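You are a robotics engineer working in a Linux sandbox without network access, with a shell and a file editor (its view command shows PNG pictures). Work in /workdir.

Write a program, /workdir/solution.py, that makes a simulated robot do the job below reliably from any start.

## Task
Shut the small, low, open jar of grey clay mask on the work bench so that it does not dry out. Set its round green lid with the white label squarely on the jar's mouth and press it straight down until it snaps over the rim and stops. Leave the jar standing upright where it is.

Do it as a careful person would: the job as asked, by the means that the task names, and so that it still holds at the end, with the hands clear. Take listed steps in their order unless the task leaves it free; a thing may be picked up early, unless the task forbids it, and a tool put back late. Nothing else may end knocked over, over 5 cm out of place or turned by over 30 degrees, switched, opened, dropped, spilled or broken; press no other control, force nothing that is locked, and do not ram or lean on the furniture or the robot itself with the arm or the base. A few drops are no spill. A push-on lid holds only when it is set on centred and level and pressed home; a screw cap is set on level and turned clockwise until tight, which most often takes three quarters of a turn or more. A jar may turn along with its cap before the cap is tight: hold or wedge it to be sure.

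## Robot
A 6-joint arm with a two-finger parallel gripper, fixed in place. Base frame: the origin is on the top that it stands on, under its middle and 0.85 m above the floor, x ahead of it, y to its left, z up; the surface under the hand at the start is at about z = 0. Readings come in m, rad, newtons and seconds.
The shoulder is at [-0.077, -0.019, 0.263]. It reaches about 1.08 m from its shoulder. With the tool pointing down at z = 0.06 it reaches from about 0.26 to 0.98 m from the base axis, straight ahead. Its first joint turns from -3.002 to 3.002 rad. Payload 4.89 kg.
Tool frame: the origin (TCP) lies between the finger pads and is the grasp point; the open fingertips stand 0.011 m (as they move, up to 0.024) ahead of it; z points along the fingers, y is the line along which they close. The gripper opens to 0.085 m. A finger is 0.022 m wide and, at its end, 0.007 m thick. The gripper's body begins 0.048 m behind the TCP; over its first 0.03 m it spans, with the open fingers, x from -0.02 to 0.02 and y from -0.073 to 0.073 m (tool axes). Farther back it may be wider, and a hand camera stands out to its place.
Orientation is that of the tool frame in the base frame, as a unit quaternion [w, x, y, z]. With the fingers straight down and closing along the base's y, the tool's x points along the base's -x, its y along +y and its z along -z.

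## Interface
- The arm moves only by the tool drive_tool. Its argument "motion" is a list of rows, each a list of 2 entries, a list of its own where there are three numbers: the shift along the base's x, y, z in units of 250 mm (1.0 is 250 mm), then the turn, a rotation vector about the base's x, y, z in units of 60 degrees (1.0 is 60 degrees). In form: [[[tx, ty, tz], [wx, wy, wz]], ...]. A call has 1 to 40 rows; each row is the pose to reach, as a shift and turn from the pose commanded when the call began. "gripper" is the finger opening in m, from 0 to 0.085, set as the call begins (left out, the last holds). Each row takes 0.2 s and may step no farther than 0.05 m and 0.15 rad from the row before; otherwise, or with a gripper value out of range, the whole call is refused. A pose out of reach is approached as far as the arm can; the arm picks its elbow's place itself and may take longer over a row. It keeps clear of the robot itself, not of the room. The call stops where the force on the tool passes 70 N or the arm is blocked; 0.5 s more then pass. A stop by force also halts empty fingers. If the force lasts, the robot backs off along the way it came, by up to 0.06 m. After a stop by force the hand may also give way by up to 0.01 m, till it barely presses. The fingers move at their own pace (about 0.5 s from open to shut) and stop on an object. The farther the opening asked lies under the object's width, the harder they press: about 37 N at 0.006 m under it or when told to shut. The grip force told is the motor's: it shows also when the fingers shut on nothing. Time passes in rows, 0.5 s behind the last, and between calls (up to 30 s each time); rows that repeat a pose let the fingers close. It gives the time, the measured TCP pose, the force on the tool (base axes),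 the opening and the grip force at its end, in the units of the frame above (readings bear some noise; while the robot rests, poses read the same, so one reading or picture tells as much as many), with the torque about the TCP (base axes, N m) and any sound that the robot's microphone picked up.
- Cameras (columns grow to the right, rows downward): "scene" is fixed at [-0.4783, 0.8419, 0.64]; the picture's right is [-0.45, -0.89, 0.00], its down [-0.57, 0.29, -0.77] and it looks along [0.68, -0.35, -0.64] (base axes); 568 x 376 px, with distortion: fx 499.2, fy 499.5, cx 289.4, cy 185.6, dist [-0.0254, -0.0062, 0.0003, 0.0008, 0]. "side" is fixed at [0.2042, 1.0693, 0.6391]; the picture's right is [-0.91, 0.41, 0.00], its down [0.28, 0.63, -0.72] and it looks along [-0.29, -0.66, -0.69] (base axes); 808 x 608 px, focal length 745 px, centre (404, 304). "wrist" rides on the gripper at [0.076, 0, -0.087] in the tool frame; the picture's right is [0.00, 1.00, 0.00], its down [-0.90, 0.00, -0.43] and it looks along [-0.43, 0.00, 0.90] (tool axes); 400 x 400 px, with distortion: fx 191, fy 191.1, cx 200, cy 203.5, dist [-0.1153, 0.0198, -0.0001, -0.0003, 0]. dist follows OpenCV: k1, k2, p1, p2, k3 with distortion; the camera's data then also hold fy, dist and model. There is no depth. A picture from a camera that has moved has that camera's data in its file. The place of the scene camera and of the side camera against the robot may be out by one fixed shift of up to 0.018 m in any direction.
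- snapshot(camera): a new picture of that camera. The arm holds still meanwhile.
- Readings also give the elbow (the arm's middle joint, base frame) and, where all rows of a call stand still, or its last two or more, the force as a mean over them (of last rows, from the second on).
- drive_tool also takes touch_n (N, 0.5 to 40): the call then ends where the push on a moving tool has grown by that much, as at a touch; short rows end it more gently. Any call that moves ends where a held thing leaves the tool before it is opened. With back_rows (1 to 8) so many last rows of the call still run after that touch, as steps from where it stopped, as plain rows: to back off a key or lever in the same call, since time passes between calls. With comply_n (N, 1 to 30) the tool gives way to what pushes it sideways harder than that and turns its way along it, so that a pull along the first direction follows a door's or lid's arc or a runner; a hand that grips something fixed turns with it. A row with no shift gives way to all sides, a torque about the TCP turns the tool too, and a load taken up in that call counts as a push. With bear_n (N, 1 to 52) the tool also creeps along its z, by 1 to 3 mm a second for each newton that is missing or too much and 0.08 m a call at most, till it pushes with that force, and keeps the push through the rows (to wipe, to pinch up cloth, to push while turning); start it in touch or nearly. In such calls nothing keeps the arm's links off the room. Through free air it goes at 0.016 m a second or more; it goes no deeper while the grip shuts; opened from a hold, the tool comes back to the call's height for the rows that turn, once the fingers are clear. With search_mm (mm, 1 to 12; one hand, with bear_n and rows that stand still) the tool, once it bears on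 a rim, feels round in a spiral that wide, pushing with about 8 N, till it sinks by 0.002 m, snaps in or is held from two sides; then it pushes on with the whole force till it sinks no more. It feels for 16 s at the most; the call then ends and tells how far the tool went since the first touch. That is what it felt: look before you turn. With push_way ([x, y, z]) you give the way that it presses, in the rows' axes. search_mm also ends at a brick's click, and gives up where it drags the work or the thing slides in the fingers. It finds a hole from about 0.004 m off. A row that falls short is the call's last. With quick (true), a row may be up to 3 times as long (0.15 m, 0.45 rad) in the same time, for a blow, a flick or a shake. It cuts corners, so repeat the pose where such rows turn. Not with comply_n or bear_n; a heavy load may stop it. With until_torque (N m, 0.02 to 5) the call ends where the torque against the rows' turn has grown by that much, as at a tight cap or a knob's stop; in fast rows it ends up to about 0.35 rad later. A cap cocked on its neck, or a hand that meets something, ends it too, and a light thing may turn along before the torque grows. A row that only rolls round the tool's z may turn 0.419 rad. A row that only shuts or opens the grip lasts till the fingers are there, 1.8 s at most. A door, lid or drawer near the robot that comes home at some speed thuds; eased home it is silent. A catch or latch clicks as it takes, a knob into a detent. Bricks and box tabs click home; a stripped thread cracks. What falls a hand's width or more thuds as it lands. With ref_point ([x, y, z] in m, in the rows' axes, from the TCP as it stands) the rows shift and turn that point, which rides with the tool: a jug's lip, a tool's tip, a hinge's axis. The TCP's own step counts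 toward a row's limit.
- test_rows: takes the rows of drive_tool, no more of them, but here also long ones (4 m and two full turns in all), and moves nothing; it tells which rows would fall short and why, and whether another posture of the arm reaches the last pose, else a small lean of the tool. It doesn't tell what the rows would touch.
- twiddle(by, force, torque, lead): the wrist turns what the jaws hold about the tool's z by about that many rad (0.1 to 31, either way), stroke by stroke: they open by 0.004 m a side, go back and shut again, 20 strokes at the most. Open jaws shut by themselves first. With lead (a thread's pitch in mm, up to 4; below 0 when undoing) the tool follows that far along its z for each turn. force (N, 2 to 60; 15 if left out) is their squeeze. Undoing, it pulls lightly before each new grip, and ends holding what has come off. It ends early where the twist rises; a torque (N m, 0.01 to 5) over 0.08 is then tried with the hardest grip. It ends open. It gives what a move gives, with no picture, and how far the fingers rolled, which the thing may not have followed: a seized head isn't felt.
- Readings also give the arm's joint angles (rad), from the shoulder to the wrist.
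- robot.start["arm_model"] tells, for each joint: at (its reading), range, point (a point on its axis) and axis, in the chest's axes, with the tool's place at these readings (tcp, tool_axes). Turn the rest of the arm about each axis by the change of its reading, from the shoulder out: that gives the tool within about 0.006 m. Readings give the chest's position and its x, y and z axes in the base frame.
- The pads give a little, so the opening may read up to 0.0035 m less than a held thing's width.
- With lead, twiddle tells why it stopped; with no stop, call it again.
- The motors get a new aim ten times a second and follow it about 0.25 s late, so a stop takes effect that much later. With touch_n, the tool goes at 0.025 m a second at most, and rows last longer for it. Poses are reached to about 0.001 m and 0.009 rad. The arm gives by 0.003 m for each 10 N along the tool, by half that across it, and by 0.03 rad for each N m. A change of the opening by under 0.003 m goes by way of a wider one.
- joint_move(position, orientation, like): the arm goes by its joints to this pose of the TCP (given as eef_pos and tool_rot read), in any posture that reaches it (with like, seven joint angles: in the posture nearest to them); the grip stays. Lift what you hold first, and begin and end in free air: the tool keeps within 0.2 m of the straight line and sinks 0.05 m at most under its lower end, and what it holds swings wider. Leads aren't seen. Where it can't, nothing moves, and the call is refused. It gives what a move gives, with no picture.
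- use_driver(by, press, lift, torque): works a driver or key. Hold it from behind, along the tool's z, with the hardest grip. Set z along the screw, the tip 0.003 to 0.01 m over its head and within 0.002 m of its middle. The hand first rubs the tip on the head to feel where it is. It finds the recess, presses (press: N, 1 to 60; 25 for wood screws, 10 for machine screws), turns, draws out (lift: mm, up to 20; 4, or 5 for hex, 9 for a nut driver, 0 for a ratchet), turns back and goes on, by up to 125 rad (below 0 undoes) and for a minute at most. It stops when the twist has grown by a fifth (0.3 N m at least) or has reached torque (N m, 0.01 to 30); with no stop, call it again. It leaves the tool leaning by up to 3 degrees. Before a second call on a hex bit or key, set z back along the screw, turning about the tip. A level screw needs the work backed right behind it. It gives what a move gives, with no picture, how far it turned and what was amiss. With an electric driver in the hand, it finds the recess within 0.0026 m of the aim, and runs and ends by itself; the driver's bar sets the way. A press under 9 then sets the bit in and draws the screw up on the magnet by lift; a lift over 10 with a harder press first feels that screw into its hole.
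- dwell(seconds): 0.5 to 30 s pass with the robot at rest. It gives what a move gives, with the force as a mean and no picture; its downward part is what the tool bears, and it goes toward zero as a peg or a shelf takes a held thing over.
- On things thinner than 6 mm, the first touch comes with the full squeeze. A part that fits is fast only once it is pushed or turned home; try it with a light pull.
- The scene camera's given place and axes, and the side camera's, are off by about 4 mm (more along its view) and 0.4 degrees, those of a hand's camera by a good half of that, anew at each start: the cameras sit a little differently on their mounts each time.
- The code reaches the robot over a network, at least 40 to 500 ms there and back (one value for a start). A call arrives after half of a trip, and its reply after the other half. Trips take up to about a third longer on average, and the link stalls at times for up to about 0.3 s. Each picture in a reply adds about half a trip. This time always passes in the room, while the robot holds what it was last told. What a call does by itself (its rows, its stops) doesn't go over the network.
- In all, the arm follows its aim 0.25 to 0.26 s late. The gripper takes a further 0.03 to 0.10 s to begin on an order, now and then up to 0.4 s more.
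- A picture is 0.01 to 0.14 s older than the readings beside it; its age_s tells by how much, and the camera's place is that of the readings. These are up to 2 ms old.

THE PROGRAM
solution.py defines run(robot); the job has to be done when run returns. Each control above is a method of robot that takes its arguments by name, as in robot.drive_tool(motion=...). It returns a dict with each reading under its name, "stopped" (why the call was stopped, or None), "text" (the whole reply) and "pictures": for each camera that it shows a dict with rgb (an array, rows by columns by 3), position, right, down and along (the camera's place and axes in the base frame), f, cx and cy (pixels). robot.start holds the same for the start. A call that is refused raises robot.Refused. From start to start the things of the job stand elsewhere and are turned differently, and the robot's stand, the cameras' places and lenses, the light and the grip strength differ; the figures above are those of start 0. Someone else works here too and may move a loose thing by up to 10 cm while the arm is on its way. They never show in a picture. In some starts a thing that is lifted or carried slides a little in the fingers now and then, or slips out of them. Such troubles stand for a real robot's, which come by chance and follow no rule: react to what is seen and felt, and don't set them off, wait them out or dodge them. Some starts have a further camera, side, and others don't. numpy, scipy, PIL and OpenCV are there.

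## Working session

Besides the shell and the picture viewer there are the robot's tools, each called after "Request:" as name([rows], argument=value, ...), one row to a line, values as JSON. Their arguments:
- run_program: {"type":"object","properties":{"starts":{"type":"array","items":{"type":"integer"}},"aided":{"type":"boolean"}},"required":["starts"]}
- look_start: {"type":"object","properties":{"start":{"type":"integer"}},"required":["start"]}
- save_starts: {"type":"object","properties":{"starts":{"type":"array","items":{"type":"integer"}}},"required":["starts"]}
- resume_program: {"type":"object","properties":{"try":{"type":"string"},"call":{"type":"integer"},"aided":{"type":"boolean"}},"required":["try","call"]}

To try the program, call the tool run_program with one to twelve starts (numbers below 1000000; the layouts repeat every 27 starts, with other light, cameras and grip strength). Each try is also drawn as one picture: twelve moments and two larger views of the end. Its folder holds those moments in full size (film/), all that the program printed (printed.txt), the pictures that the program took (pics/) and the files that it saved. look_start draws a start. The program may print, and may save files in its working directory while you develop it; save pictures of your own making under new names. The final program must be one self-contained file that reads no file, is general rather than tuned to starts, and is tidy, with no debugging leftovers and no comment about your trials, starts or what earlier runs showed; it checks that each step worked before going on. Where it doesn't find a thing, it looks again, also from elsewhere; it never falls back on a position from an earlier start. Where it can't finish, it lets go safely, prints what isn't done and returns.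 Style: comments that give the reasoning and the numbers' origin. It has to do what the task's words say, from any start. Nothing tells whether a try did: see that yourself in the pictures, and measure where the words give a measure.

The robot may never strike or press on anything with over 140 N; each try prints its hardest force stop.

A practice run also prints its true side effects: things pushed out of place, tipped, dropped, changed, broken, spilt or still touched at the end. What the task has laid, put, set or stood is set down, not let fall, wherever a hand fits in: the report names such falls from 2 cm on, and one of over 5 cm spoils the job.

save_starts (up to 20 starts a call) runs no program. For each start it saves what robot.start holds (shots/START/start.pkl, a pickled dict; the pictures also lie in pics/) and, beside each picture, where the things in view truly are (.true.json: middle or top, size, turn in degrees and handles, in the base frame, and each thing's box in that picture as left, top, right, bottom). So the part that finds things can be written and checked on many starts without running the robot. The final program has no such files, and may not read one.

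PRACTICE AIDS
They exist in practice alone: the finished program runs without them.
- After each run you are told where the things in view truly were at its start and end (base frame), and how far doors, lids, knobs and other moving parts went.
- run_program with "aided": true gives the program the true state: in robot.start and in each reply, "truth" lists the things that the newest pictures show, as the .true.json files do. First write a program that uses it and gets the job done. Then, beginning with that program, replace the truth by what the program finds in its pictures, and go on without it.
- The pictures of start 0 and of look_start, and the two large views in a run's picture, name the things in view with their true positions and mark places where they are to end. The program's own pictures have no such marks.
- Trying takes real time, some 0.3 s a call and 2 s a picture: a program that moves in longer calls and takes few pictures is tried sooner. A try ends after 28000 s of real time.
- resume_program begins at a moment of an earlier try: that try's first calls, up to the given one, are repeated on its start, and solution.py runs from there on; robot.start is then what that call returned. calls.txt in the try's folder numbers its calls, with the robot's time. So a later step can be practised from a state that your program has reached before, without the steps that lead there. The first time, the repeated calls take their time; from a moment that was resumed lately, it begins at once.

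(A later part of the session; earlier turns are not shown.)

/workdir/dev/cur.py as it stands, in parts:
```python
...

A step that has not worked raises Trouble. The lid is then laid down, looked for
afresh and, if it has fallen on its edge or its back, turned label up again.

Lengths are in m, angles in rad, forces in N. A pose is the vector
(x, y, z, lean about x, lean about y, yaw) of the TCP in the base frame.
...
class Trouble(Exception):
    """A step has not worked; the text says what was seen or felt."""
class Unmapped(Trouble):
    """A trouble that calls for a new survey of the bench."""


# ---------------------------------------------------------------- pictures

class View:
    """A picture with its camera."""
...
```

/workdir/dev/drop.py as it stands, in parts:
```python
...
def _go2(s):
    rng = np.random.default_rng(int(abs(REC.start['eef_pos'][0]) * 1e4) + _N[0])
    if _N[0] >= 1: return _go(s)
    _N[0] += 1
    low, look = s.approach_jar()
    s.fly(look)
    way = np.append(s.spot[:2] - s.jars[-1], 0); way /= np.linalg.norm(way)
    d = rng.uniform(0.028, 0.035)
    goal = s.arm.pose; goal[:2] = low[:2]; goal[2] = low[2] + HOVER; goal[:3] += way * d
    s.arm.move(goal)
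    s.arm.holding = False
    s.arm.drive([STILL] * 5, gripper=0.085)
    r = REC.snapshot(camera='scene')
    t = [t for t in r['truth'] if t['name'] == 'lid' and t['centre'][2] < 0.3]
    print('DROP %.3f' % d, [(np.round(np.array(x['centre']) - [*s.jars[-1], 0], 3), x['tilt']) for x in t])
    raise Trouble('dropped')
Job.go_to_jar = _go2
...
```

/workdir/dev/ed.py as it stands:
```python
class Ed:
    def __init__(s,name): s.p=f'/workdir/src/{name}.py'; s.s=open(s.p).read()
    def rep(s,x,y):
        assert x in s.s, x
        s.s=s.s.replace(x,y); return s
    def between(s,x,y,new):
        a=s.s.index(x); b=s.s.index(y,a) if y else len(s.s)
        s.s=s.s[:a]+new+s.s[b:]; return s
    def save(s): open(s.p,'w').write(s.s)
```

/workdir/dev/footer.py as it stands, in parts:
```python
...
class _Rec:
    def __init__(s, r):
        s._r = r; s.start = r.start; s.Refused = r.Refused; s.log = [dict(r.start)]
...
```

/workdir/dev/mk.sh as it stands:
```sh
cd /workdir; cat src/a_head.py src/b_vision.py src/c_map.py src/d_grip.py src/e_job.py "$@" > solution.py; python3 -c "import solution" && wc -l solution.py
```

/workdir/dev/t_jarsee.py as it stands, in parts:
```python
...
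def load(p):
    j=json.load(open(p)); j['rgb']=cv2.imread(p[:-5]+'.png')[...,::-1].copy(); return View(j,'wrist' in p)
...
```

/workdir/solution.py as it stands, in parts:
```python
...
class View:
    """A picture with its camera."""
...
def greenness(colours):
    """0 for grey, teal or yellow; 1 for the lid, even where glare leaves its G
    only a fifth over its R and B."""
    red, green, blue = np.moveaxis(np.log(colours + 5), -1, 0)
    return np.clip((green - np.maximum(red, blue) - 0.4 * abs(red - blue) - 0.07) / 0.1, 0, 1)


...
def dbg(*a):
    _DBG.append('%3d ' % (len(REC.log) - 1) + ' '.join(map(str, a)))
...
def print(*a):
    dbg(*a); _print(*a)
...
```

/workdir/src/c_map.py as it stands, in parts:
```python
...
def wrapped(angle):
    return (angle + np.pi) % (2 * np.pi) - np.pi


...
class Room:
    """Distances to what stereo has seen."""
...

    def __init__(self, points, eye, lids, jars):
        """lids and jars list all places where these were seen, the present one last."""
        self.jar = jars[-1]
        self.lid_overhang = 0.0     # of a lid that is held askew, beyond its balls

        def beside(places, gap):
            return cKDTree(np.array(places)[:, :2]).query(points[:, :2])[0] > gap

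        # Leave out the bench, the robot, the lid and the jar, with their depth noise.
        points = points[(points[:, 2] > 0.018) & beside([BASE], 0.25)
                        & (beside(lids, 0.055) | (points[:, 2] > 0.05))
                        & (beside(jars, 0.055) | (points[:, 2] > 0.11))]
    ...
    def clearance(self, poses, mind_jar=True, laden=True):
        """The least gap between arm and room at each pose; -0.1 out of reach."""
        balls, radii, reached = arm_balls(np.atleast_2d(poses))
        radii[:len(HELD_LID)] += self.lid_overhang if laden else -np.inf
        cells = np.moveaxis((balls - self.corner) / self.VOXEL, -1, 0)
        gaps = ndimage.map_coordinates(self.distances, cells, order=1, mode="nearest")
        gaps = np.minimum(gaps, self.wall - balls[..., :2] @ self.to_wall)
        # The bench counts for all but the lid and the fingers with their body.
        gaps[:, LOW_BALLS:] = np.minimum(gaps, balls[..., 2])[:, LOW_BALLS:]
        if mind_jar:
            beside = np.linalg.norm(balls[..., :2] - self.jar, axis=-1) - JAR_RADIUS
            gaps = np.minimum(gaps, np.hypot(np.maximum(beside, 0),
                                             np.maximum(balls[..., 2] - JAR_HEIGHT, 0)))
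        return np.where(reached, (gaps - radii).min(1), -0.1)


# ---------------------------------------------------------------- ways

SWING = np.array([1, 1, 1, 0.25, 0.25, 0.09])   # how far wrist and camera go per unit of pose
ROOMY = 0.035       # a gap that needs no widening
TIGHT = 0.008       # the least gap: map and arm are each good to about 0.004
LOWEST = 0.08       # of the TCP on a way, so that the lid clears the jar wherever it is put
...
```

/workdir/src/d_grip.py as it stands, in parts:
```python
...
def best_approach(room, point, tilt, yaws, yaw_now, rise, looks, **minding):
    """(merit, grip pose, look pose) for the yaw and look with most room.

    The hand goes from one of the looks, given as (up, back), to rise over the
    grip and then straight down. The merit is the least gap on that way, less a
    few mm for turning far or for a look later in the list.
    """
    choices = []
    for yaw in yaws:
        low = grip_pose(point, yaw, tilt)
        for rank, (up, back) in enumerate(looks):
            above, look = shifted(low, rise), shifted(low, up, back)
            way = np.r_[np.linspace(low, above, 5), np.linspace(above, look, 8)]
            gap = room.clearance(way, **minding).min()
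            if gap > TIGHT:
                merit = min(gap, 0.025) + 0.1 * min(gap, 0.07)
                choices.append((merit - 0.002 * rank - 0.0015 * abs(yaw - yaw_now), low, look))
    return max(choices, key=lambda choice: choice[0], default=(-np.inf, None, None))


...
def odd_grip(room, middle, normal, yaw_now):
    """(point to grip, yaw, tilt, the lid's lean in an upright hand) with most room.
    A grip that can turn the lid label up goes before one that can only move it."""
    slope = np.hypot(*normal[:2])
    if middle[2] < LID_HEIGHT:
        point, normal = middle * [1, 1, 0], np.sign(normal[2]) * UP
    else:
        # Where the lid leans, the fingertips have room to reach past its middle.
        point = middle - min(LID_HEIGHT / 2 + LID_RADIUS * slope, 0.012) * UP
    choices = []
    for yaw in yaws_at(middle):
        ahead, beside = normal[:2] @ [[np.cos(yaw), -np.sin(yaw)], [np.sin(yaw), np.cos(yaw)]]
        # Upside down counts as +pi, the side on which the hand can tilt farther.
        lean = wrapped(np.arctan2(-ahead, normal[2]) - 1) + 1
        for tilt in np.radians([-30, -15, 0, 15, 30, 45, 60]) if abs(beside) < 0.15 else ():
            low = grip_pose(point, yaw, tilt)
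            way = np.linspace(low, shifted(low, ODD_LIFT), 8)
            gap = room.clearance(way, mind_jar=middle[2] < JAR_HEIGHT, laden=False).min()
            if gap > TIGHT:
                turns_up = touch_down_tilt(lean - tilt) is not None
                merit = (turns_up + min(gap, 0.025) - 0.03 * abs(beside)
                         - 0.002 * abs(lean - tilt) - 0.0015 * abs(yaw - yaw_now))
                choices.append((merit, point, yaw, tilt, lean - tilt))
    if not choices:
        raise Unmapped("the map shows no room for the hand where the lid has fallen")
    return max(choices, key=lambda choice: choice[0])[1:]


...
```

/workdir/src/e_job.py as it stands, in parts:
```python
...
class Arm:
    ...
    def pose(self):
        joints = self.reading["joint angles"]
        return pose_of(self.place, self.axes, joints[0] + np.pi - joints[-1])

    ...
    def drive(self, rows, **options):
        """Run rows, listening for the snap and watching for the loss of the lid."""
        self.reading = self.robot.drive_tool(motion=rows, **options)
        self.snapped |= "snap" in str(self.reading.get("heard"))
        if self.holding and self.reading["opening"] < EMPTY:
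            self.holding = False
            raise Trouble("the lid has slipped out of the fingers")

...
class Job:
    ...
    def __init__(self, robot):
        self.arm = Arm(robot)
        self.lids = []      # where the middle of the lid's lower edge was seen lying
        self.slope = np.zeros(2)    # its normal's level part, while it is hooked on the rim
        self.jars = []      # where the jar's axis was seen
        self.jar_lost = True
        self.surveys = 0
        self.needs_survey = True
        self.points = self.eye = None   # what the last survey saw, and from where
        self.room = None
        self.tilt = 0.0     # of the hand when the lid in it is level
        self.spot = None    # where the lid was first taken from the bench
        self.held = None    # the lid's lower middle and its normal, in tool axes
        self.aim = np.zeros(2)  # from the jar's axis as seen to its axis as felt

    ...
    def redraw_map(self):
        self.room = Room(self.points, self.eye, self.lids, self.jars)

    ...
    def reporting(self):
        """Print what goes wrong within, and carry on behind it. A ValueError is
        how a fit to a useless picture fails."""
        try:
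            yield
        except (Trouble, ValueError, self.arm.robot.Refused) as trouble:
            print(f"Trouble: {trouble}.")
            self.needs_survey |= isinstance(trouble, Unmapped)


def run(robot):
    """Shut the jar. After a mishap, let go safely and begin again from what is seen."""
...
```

View /tmp/v.png

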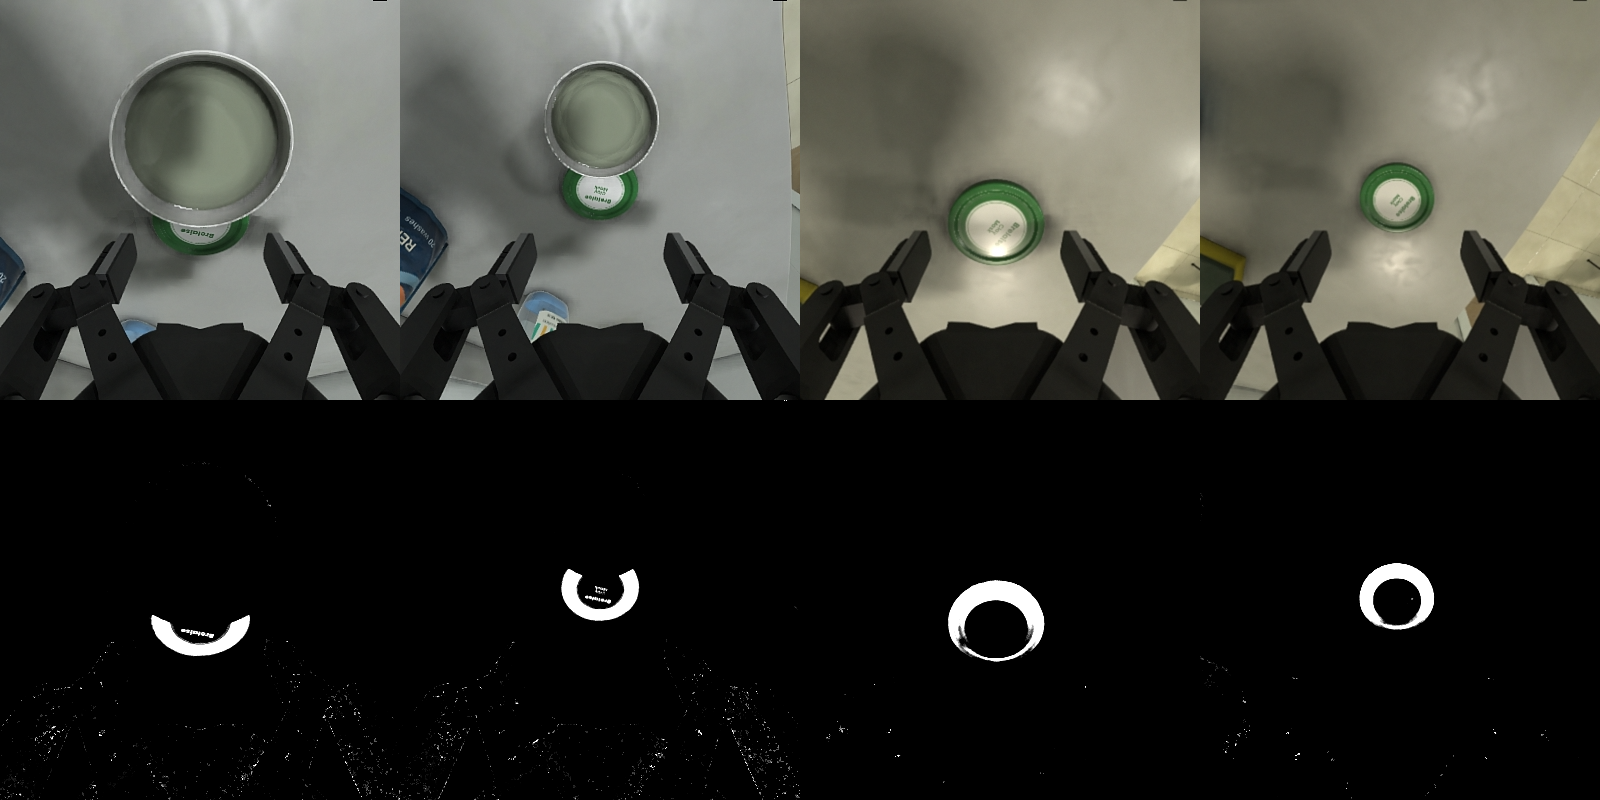

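```bash
cd /workdir; python3 - <<'E'
import sys; sys.path.insert(0,'dev')
from ed import Ed
e=Ed('a_head')
e.rep('''    """A trouble that calls for a new survey of the bench."""
''','''    """A trouble that calls for a new survey of the bench."""


class Slipped(Trouble):
    """A trouble that comes by chance, and so says nothing against the hand's pose."""
''')
e.rep('''A step that has not worked raises Trouble. The lid is then laid down, looked for
afresh and, if it has fallen on its edge or its back, turned label up again.
''','''A step that has not worked raises Trouble. The lid is then laid down, looked for
afresh and, if it has fallen on its edge or its back, turned label up again. The
next attempt shuns the pose at which the last one failed.
''')
e.save()
e=Ed('c_map')
e.rep('''    def __init__(self, points, eye, lids, jars):
        """lids and jars list all places where these were seen, the present one last."""
        self.jar = jars[-1]
''','''    def __init__(self, points, eye, lids, jars, shunned=()):
        """lids and jars list all places where these were seen, the present one last;
        shunned lists the poses at which a step has failed."""
        self.jar = jars[-1]
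        self.shunned = shunned
''')
e.rep('''        return np.where(reached, (gaps - radii).min(1), -0.1)
''','''        return np.where(reached, (gaps - radii).min(1), -0.1)

    def distrust(self, pose):
        """A loss of merit near shunned poses, which at its full outweighs any gap. Glare,
        or a thing in the line of sight, is gone some 0.3 m or 0.9 rad away."""
        ways = wrapped(np.reshape(self.shunned, (-1, 6)) - pose) / np.repeat([0.3, 0.9], 3)
        return 0.05 * np.maximum(1 - np.linalg.norm(ways, axis=1), 0).sum()
''')
e.save()
e=Ed('d_grip')
e.rep('''                merit = min(gap, 0.025) + 0.1 * min(gap, 0.07)
''','''                merit = min(gap, 0.025) + 0.1 * min(gap, 0.07) - room.distrust(low)
''')
e.rep('''                merit = (turns_up + min(gap, 0.025) - 0.03 * abs(beside)
''','''                merit = (turns_up + min(gap, 0.025) - room.distrust(low) - 0.03 * abs(beside)
''')
e.save()
e=Ed('e_job')
e.rep('raise Trouble("the lid has slipped out of the fingers")','raise Slipped("the lid has slipped out of the fingers")')
e.rep('''        self.room = None
''','''        self.room = None
        self.shunned = []   # the poses at which a step has failed
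''')
e.rep("Room(self.points, self.eye, self.lids, self.jars)","Room(self.points, self.eye, self.lids, self.jars, self.shunned)")
e.rep('''            self.needs_survey |= isinstance(trouble, Unmapped)
''','''            self.needs_survey |= isinstance(trouble, Unmapped)
            if not isinstance(trouble, Slipped):
                self.shunned.append(self.arm.pose)
''')
e.save()
E
sed -i "s/raise Trouble('dropped')/raise Slipped('dropped')/" dev/drop.py; grep -l "Trouble(" dev/*.py | grep -v final; sh dev/mk.sh dev/footer.py dev/drop.py; awk 'length>100' src/*.py | grep -v dbg
```

```text
dev/cur.py
dev/hook.py
1541 solution.py
```

Request:
run_program(starts=[8108,8122,8101,8109,8110,8112], aided=true)

```text
start 8108: the program ran to its end; ended at 312 s after 206 calls; force stops 0; side effects: none; picture: runs/045_start8108/film.png
truly, at the start (base frame, m): clay mask jar middle [0.128, 0.467, 0.025], turned 40.0 degrees; open refill pouch middle [0.25, 0.57, 0.126], turned 82.0 degrees; spray nozzle middle [0.24, 0.752, 0.27], turned to 90.0 degrees (shut 0.0, open 90.0); trigger middle [0.24, 0.766, 0.238], turned to -0.0 degrees (shut 0.0, open 19.0); measuring jug middle [0.29, 0.38, 0.073], turned -120.0 degrees; spray head middle [0.24, 0.799, 0.149], turned -90.0 degrees; lid middle [0.02, 0.82, 0.005], turned -90.0 degrees; spray bottle middle [0.24, 0.8, 0.119], turned -90.0 degrees; middle bench drawer middle [0.072, 0.63, -0.138], slid to 0.0 (shut 0.0, open 0.34)
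truly, at the end (base frame, m): clay mask jar middle [0.129, 0.467, 0.025], turned 40.0 degrees; lid middle [0.129, 0.467, 0.048], turned -21.0 degrees; open refill pouch middle [0.25, 0.57, 0.126], turned 82.0 degrees; measuring jug middle [0.29, 0.38, 0.073], turned -120.0 degrees; spray nozzle middle [0.24, 0.752, 0.27], turned to 90.0 degrees (shut 0.0, open 90.0); trigger middle [0.24, 0.766, 0.238], turned to -0.0 degrees (shut 0.0, open 19.0); spray head middle [0.24, 0.799, 0.149], turned -90.0 degrees; spray bottle middle [0.24, 0.8, 0.119], turned -90.0 degrees; plastic tumbler middle [0.47, 0.52, 0.046], turned -90.0 degrees; middle bench drawer middle [0.072, 0.63, -0.138], slid to 0.0 (shut 0.0, open 0.34)
truly, parts that move: spray nozzle turns from 0 (shut) to 90 (open) degrees: 90 at the start, 90 to 90 on the way, 90 at the end; trigger turns from 0 (shut) to 19 (open) degrees: -0 at the start, -0 to -0 on the way, -0 at the end; middle bench drawer slides from 0 (shut) to 340 (open) mm: 0 at the start, 0 to 0 on the way, 0 at the end; shower gel bottle flip lid turns from 0 (shut) to 150 (open) degrees: -0 at the start, -0 to -0 on the way, -0 at the end; junior shampoo bottle flip lid turns from 0 (shut) to 150 (open) degrees: -0 at the start, -0 to -0 on the way, -0 at the end; left bench drawer slides from 0 (shut) to 340 (open) mm: 0 at the start, 0 to 0 on the way, 0 at the end; right bench drawer slides from 0 (shut) to 340 (open) mm: 0 at the start, 0 to 0 on the way, 0 at the end
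Trouble: the lid does not lie where it was last seen.
DROP 0.035 [(array([-0.045,  0.122,  0.005]), 180)]
Trouble: dropped.
Trouble: the lid has slipped out of the fingers.
Trouble: the lid's label is not to be seen between the fingers.
Trouble: the lid has slipped out of the fingers.
The jar is shut.

start 8122: the program ran to its end; ended at 203 s after 126 calls; force stops 0; side effects: none; picture: runs/045_start8122/film.png
truly, at the start (base frame, m): clay mask jar middle [0.009, 0.608, 0.025], turned -30.0 degrees; open refill pouch middle [0.25, 0.57, 0.126], turned 82.0 degrees; spray nozzle middle [0.24, 0.752, 0.27], turned to 90.0 degrees (shut 0.0, open 90.0); trigger middle [0.24, 0.766, 0.238], turned to -0.0 degrees (shut 0.0, open 19.0); spray head middle [0.24, 0.799, 0.149], turned -90.0 degrees; measuring jug middle [0.29, 0.38, 0.073], turned -120.0 degrees; spray bottle middle [0.24, 0.8, 0.119], turned -90.0 degrees; lid middle [0.02, 0.82, 0.005], turned -90.0 degrees; vial cap middle [0.42, 0.756, 0.054], turned -90.0 degrees; plastic tumbler middle [0.47, 0.52, 0.046], turned -90.0 degrees; middle bench drawer middle [0.072, 0.63, -0.138], slid to 0.0 (shut 0.0, open 0.34); oil vial middle [0.42, 0.756, 0.029], turned -90.0 degrees
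truly, at the end (base frame, m): clay mask jar middle [0.009, 0.608, 0.025], turned -30.0 degrees; lid middle [0.009, 0.608, 0.048], turned -68.0 degrees; spray nozzle middle [0.24, 0.752, 0.27], turned to 90.0 degrees (shut 0.0, open 90.0); open refill pouch middle [0.25, 0.57, 0.126], turned 82.0 degrees; trigger middle [0.24, 0.766, 0.238], turned to -0.0 degrees (shut 0.0, open 19.0); spray head middle [0.24, 0.799, 0.149], turned -90.0 degrees; spray bottle middle [0.24, 0.8, 0.119], turned -90.0 degrees; middle bench drawer middle [0.072, 0.63, -0.138], slid to 0.0 (shut 0.0, open 0.34); measuring jug middle [0.29, 0.38, 0.073], turned -120.0 degrees
truly, parts that move: spray nozzle turns from 0 (shut) to 90 (open) degrees: 90 at the start, 90 to 90 on the way, 90 at the end; trigger turns from 0 (shut) to 19 (open) degrees: -0 at the start, -0 to -0 on the way, -0 at the end; middle bench drawer slides from 0 (shut) to 340 (open) mm: 0 at the start, 0 to 0 on the way, 0 at the end; shower gel bottle flip lid turns from 0 (shut) to 150 (open) degrees: -0 at the start, -0 to -0 on the way, -0 at the end; left bench drawer slides from 0 (shut) to 340 (open) mm: 0 at the start, 0 to 0 on the way, 0 at the end
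DROP 0.032 [(array([0.002, 0.095, 0.005]), 180)]
Trouble: dropped.
The jar is shut.

start 8101: the program ran to its end; ended at 493 s after 287 calls; force stops 0; side effects: none; picture: runs/045_start8101/film.png
truly, at the start (base frame, m): clay mask jar middle [0.339, 0.807, 0.025], turned -21.0 degrees; open refill pouch middle [0.25, 0.62, 0.126], turned 82.0 degrees; measuring jug middle [0.29, 0.43, 0.073], turned -120.0 degrees; spray nozzle middle [0.24, 0.802, 0.27], turned to 90.0 degrees (shut 0.0, open 90.0); trigger middle [0.24, 0.816, 0.238], turned to -0.0 degrees (shut 0.0, open 19.0); spray head middle [0.24, 0.849, 0.149], turned -90.0 degrees; plastic tumbler middle [0.47, 0.57, 0.046], turned -90.0 degrees; bottle brush middle [0.175, 0.1, 0.032], turned -88.0 degrees; spray bottle middle [0.24, 0.85, 0.119], turned -90.0 degrees
truly, at the end (base frame, m): clay mask jar middle [0.339, 0.807, 0.025], turned -21.0 degrees; spray nozzle middle [0.24, 0.802, 0.27], turned to 90.0 degrees (shut 0.0, open 90.0); trigger middle [0.24, 0.816, 0.238], turned to -0.0 degrees (shut 0.0, open 19.0); spray head middle [0.24, 0.849, 0.149], turned -90.0 degrees; open refill pouch middle [0.25, 0.62, 0.126], turned 82.0 degrees; spray bottle middle [0.24, 0.85, 0.119], turned -90.0 degrees; lid middle [0.27, 0.806, 0.036], turned -103.0 degrees; measuring jug middle [0.29, 0.43, 0.073], turned -120.0 degrees
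truly, parts that move: spray nozzle turns from 0 (shut) to 90 (open) degrees: 90 at the start, 90 to 90 on the way, 90 at the end; trigger turns from 0 (shut) to 19 (open) degrees: -0 at the start, -0 to -0 on the way, -0 at the end; shower gel bottle flip lid turns from 0 (shut) to 150 (open) degrees: -0 at the start, -0 to -0 on the way, -0 at the end
DROP 0.033 [(array([-0.067,  0.002,  0.036]), 99)]
Trouble: dropped.
Trouble: the map shows no room for the hand where the lid has fallen.
Trouble: the map shows no room for the hand at the lid or at the jar.
Trouble: the map shows no room for the hand at the lid or at the jar.
Trouble: the map shows no room for the hand at the lid or at the jar.
Trouble: the map shows no room for the hand at the lid or at the jar.
Trouble: the map shows no room for the hand at the lid or at the jar.
Trouble: the map shows no room for the hand at the lid or at the jar.
Not done: the lid is not pressed home on the jar.

start 8109: the program ran to its end; ended at 140 s after 91 calls; force stops 0; side effects: none; picture: runs/045_start8109/film.png
truly, at the start (base frame, m): clay mask jar middle [0.371, 0.641, 0.025], turned -134.0 degrees; measuring jug middle [0.29, 0.33, 0.073], turned -120.0 degrees; washing up bowl middle [0.4, 0.0, 0.075], turned -90.0 degrees; open refill pouch middle [0.25, 0.52, 0.126], turned 82.0 degrees; bottle brush middle [0.175, 0.0, 0.032], turned -88.0 degrees; plastic tumbler middle [0.47, 0.47, 0.046], turned -90.0 degrees
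truly, at the end (base frame, m): clay mask jar middle [0.372, 0.642, 0.025], turned -134.0 degrees; lid middle [0.372, 0.642, 0.048], turned -121.0 degrees; open refill pouch middle [0.25, 0.52, 0.126], turned 82.0 degrees; spray bottle middle [0.24, 0.75, 0.119], turned -90.0 degrees; vial cap middle [0.555, 0.65, 0.054], turned -90.0 degrees; oil vial middle [0.555, 0.65, 0.029], turned -90.0 degrees; plastic tumbler middle [0.47, 0.47, 0.046], turned -90.0 degrees; trigger middle [0.24, 0.716, 0.238], turned to -0.0 degrees (shut 0.0, open 19.0); spray nozzle middle [0.24, 0.702, 0.27], turned to 90.0 degrees (shut 0.0, open 90.0); spray head middle [0.24, 0.749, 0.149], turned -90.0 degrees; funnel middle [0.4, 0.87, 0.063], turned -90.0 degrees; measuring jug middle [0.29, 0.33, 0.073], turned -120.0 degrees; scouring sponge middle [0.21, 0.95, 0.015]; soap dish middle [0.53, 0.97, 0.012], turned -90.0 degrees
truly, parts that move: spray nozzle turns from 0 (shut) to 90 (open) degrees: 90 at the start, 90 to 90 on the way, 90 at the end; trigger turns from 0 (shut) to 19 (open) degrees: -0 at the start, -0 to -0 on the way, -0 at the end; shower gel bottle flip lid turns from 0 (shut) to 150 (open) degrees: -0 at the start, -0 to -0 on the way, -0 at the end; junior shampoo bottle flip lid turns from 0 (shut) to 150 (open) degrees: -0 at the start, -0 to -0 on the way, -0 at the end
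Trouble: the lid has slipped out of the fingers.
The jar is shut.

start 8110: the program ran to its end; ended at 1042 s after 508 calls; force stops 0; side effects: none; picture: runs/045_start8110/film.png
truly, at the start (base frame, m): clay mask jar middle [0.379, 0.522, 0.025], turned 78.0 degrees; lid middle [0.02, 0.77, 0.005], turned -90.0 degrees; spray nozzle middle [0.24, 0.702, 0.27], turned to 90.0 degrees (shut 0.0, open 90.0)
truly, at the end (base frame, m): clay mask jar middle [0.379, 0.522, 0.025], turned 78.0 degrees; spray bottle middle [0.24, 0.75, 0.119], turned -90.0 degrees; trigger middle [0.24, 0.717, 0.238], turned to -0.0 degrees (shut 0.0, open 19.0); funnel middle [0.4, 0.87, 0.063], turned -90.0 degrees; spray head middle [0.24, 0.75, 0.149], turned -90.0 degrees; lid middle [0.3, 0.582, 0.005], turned -158.0 degrees; spray nozzle middle [0.24, 0.702, 0.27], turned to 90.0 degrees (shut 0.0, open 90.0); oil vial middle [0.557, 0.65, 0.029], turned -90.0 degrees; open refill pouch middle [0.25, 0.52, 0.126], turned 82.0 degrees; scouring sponge middle [0.21, 0.95, 0.015]; plastic tumbler middle [0.47, 0.47, 0.046], turned -90.0 degrees; soap dish middle [0.53, 0.97, 0.012], turned -90.0 degrees; bar of soap middle [0.36, 1.11, 0.015], turned -75.0 degrees; measuring jug middle [0.29, 0.33, 0.073], turned -120.0 degrees; middle bench drawer middle [0.071, 0.58, -0.138], slid to 0.0 (shut 0.0, open 0.34); soap dispenser middle [0.52, 1.13, 0.069], turned -90.0 degrees
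truly, parts that move: spray nozzle turns from 0 (shut) to 90 (open) degrees: 90 at the start, 90 to 90 on the way, 90 at the end; trigger turns from 0 (shut) to 19 (open) degrees: -0 at the start, -0 to -0 on the way, -0 at the end; shower gel bottle flip lid turns from 0 (shut) to 150 (open) degrees: -0 at the start, -0 to -0 on the way, -0 at the end; junior shampoo bottle flip lid turns from 0 (shut) to 150 (open) degrees: -0 at the start, -0 to -0 on the way, -0 at the end; middle bench drawer slides from 0 (shut) to 340 (open) mm: 0 at the start, 0 to 0 on the way, 0 at the end; left bench drawer slides from 0 (shut) to 340 (open) mm: 0 at the start, 0 to 0 on the way, 0 at the end; soap dispenser pump slides from 0 (shut) to 13 (open) mm: -0 at the start, -0 to -0 on the way, -0 at the end
DROP 0.030 [(array([-0.077,  0.058,  0.005]), 180)]
Trouble: dropped.
Trouble: the lid is not to be seen anywhere that the hand has room.
Trouble: the lid is not to be seen anywhere that the hand has room.
Trouble: the lid is not to be seen anywhere that the hand has room.
Trouble: the lid is not to be seen anywhere that the hand has room.
Trouble: the lid is not to be seen anywhere that the hand has room.
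Trouble: the lid is not to be seen anywhere that the hand has room.
Trouble: the lid is not to be seen anywhere that the hand has room.
Not done: the lid is not pressed home on the jar.

start 8112: the program ran to its end; ended at 286 s after 175 calls; force stops 0; side effects: none; picture: runs/045_start8112/film.png
truly, at the start (base frame, m): clay mask jar middle [0.159, 0.637, 0.025], turned -111.0 degrees; measuring jug middle [0.29, 0.43, 0.073], turned -120.0 degrees; washing up bowl middle [0.4, 0.1, 0.075], turned -90.0 degrees; bottle brush middle [0.175, 0.1, 0.032], turned -88.0 degrees; open refill pouch middle [0.25, 0.62, 0.126], turned 82.0 degrees; plastic tumbler middle [0.47, 0.57, 0.046], turned -90.0 degrees
truly, at the end (base frame, m): clay mask jar middle [0.16, 0.638, 0.025], turned -111.0 degrees; open refill pouch middle [0.25, 0.62, 0.126], turned 82.0 degrees; lid middle [0.16, 0.638, 0.048], turned -156.0 degrees; spray nozzle middle [0.24, 0.802, 0.27], turned to 90.0 degrees (shut 0.0, open 90.0); trigger middle [0.24, 0.816, 0.238], turned to -0.0 degrees (shut 0.0, open 19.0); spray head middle [0.24, 0.849, 0.149], turned -90.0 degrees; spray bottle middle [0.24, 0.85, 0.119], turned -90.0 degrees; measuring jug middle [0.29, 0.43, 0.073], turned -120.0 degrees; vial cap middle [0.42, 0.689, 0.054], turned -90.0 degrees; oil vial middle [0.42, 0.689, 0.029], turned -90.0 degrees; middle bench drawer middle [0.072, 0.68, -0.138], slid to 0.0 (shut 0.0, open 0.34); plastic tumbler middle [0.47, 0.57, 0.046], turned -90.0 degrees
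truly, parts that move: spray nozzle turns from 0 (shut) to 90 (open) degrees: 90 at the start, 90 to 90 on the way, 90 at the end; trigger turns from 0 (shut) to 19 (open) degrees: -0 at the start, -0 to -0 on the way, -0 at the end; shower gel bottle flip lid turns from 0 (shut) to 150 (open) degrees: -0 at the start, -0 to -0 on the way, -0 at the end; middle bench drawer slides from 0 (shut) to 340 (open) mm: 0 at the start, 0 to 0 on the way, 0 at the end; left bench drawer slides from 0 (shut) to 340 (open) mm: 0 at the start, 0 to 0 on the way, 0 at the end
DROP 0.030 [(array([-0.063,  0.094,  0.005]), 180)]
Trouble: dropped.
Trouble: the map shows no room for the hand at the lid or at the jar.
Trouble: the lid has slipped out of the fingers.
The jar is shut.
```

```bash
cd /workdir; grep -v odd-step runs/045_start8108/dbg.txt | grep -n -B3 -A1 Trouble | cut -c1-160; cat > /tmp/w.py <<'E'
import sys,pickle,numpy as np,cv2,re
sys.path.insert(0,'/workdir')
import solution as S
d='045_start8108'
L=pickle.load(open(f'runs/{d}/log.pkl','rb'))
idx=[int(l.split()[0]) for l in open(f'runs/{d}/dbg.txt') if 'last seen' in l or 'label is not' in l]
ims=[]
for i in idx:
  for k in (i-2,i):
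    while L[k].get('call')!='snapshot': k-=1
    r=L[k]; v=S.View(r['pictures']['wrist'],True)
    g=S.greenness(v.rgb)
    c=lambda a: cv2.resize(a[120:320,100:300],None,fx=2,fy=2,interpolation=cv2.INTER_CUBIC)
    ims.append(np.vstack([c(v.rgb[...,::-1]),c(np.repeat(g[...,None]*255,3,2))]).clip(0,255).astype(np.uint8)); print(k,r['stack'])
cv2.imwrite('/tmp/v.png',np.hstack(ims))
E
python3 /tmp/w.py
```

```text
5- 38   see [2.030e+01 8.195e+02 2.000e-01] [-0.6  0.4]
6- 40   see [1.99e+01 8.20e+02 4.00e-01] [-0.6 -1.4]
7- 44   grip 0.0715 29.1
8: 45 Trouble: the lid does not lie where it was last seen.
9- 48   see [2.070e+01 8.197e+02 1.000e-01] [-0.7 -0.6]
--
17- 59   held [-0.4  0.3 16.4] [-0.8 -0.3]
18- 60   leg [0.1  0.52 0.09 0.   0.   5.17] 0.023
19- 64 DROP 0.035 [(array([-0.045,  0.122,  0.005]), 180)]
20: 64 Trouble: dropped.
21- 70   leg [0.09 0.59 0.15 0.   0.   4.67] 0.021
--
28- 88   held [-6.3 -0.6 14.7] [-1.4 -8.1]
29- 90   leg [ 0.02  0.84  0.11  0.76 -0.19  4.46] 0.025
30- 91    # 91 None stopped in row 20: the held thing left the tool; the commanded pose is now the measured one
31: 91 Trouble: the lid has slipped out of the fingers.
32- 97   leg [0.07 0.72 0.15 0.   0.   4.25] 0.098
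--
49-143   held [-0.4  0.4 16. ] [-0.5 -0.5]
50-144   leg [ 0.09  0.53  0.11 -0.   -0.02  5.05] 0.017
51-145   leg [0.1  0.52 0.09 0.   0.   5.17] 0.004
52:147 Trouble: the lid's label is not to be seen between the fingers.
53-147   leg [ 0.1   0.53  0.11 -0.    0.02  5.19] 0.005
--
65-166   held [ 0.5  0.4 15.7] [-0.5 -0.3]
66-167   leg [ 0.09  0.57  0.09  0.01 -0.03  3.9 ] 0.043
67-168    # 168 None stopped in row 8: the held thing left the tool; the commanded pose is now the measured one
68:168 Trouble: the lid has slipped out of the fingers.
69-171   see [ -8.6 799.1   0.8] [-1.   0.3]
40 ['run', 'attempt', 'go_to_lid', 'see_lid', 'view']
45 ['run', 'run', 'attempt', 'pick_up', 'view']
143 ['run', 'run', 'attempt', 'pick_up', 'view']
147 ['attempt', 'set_on', '_go2', 'go_to_jar', 'view']
```

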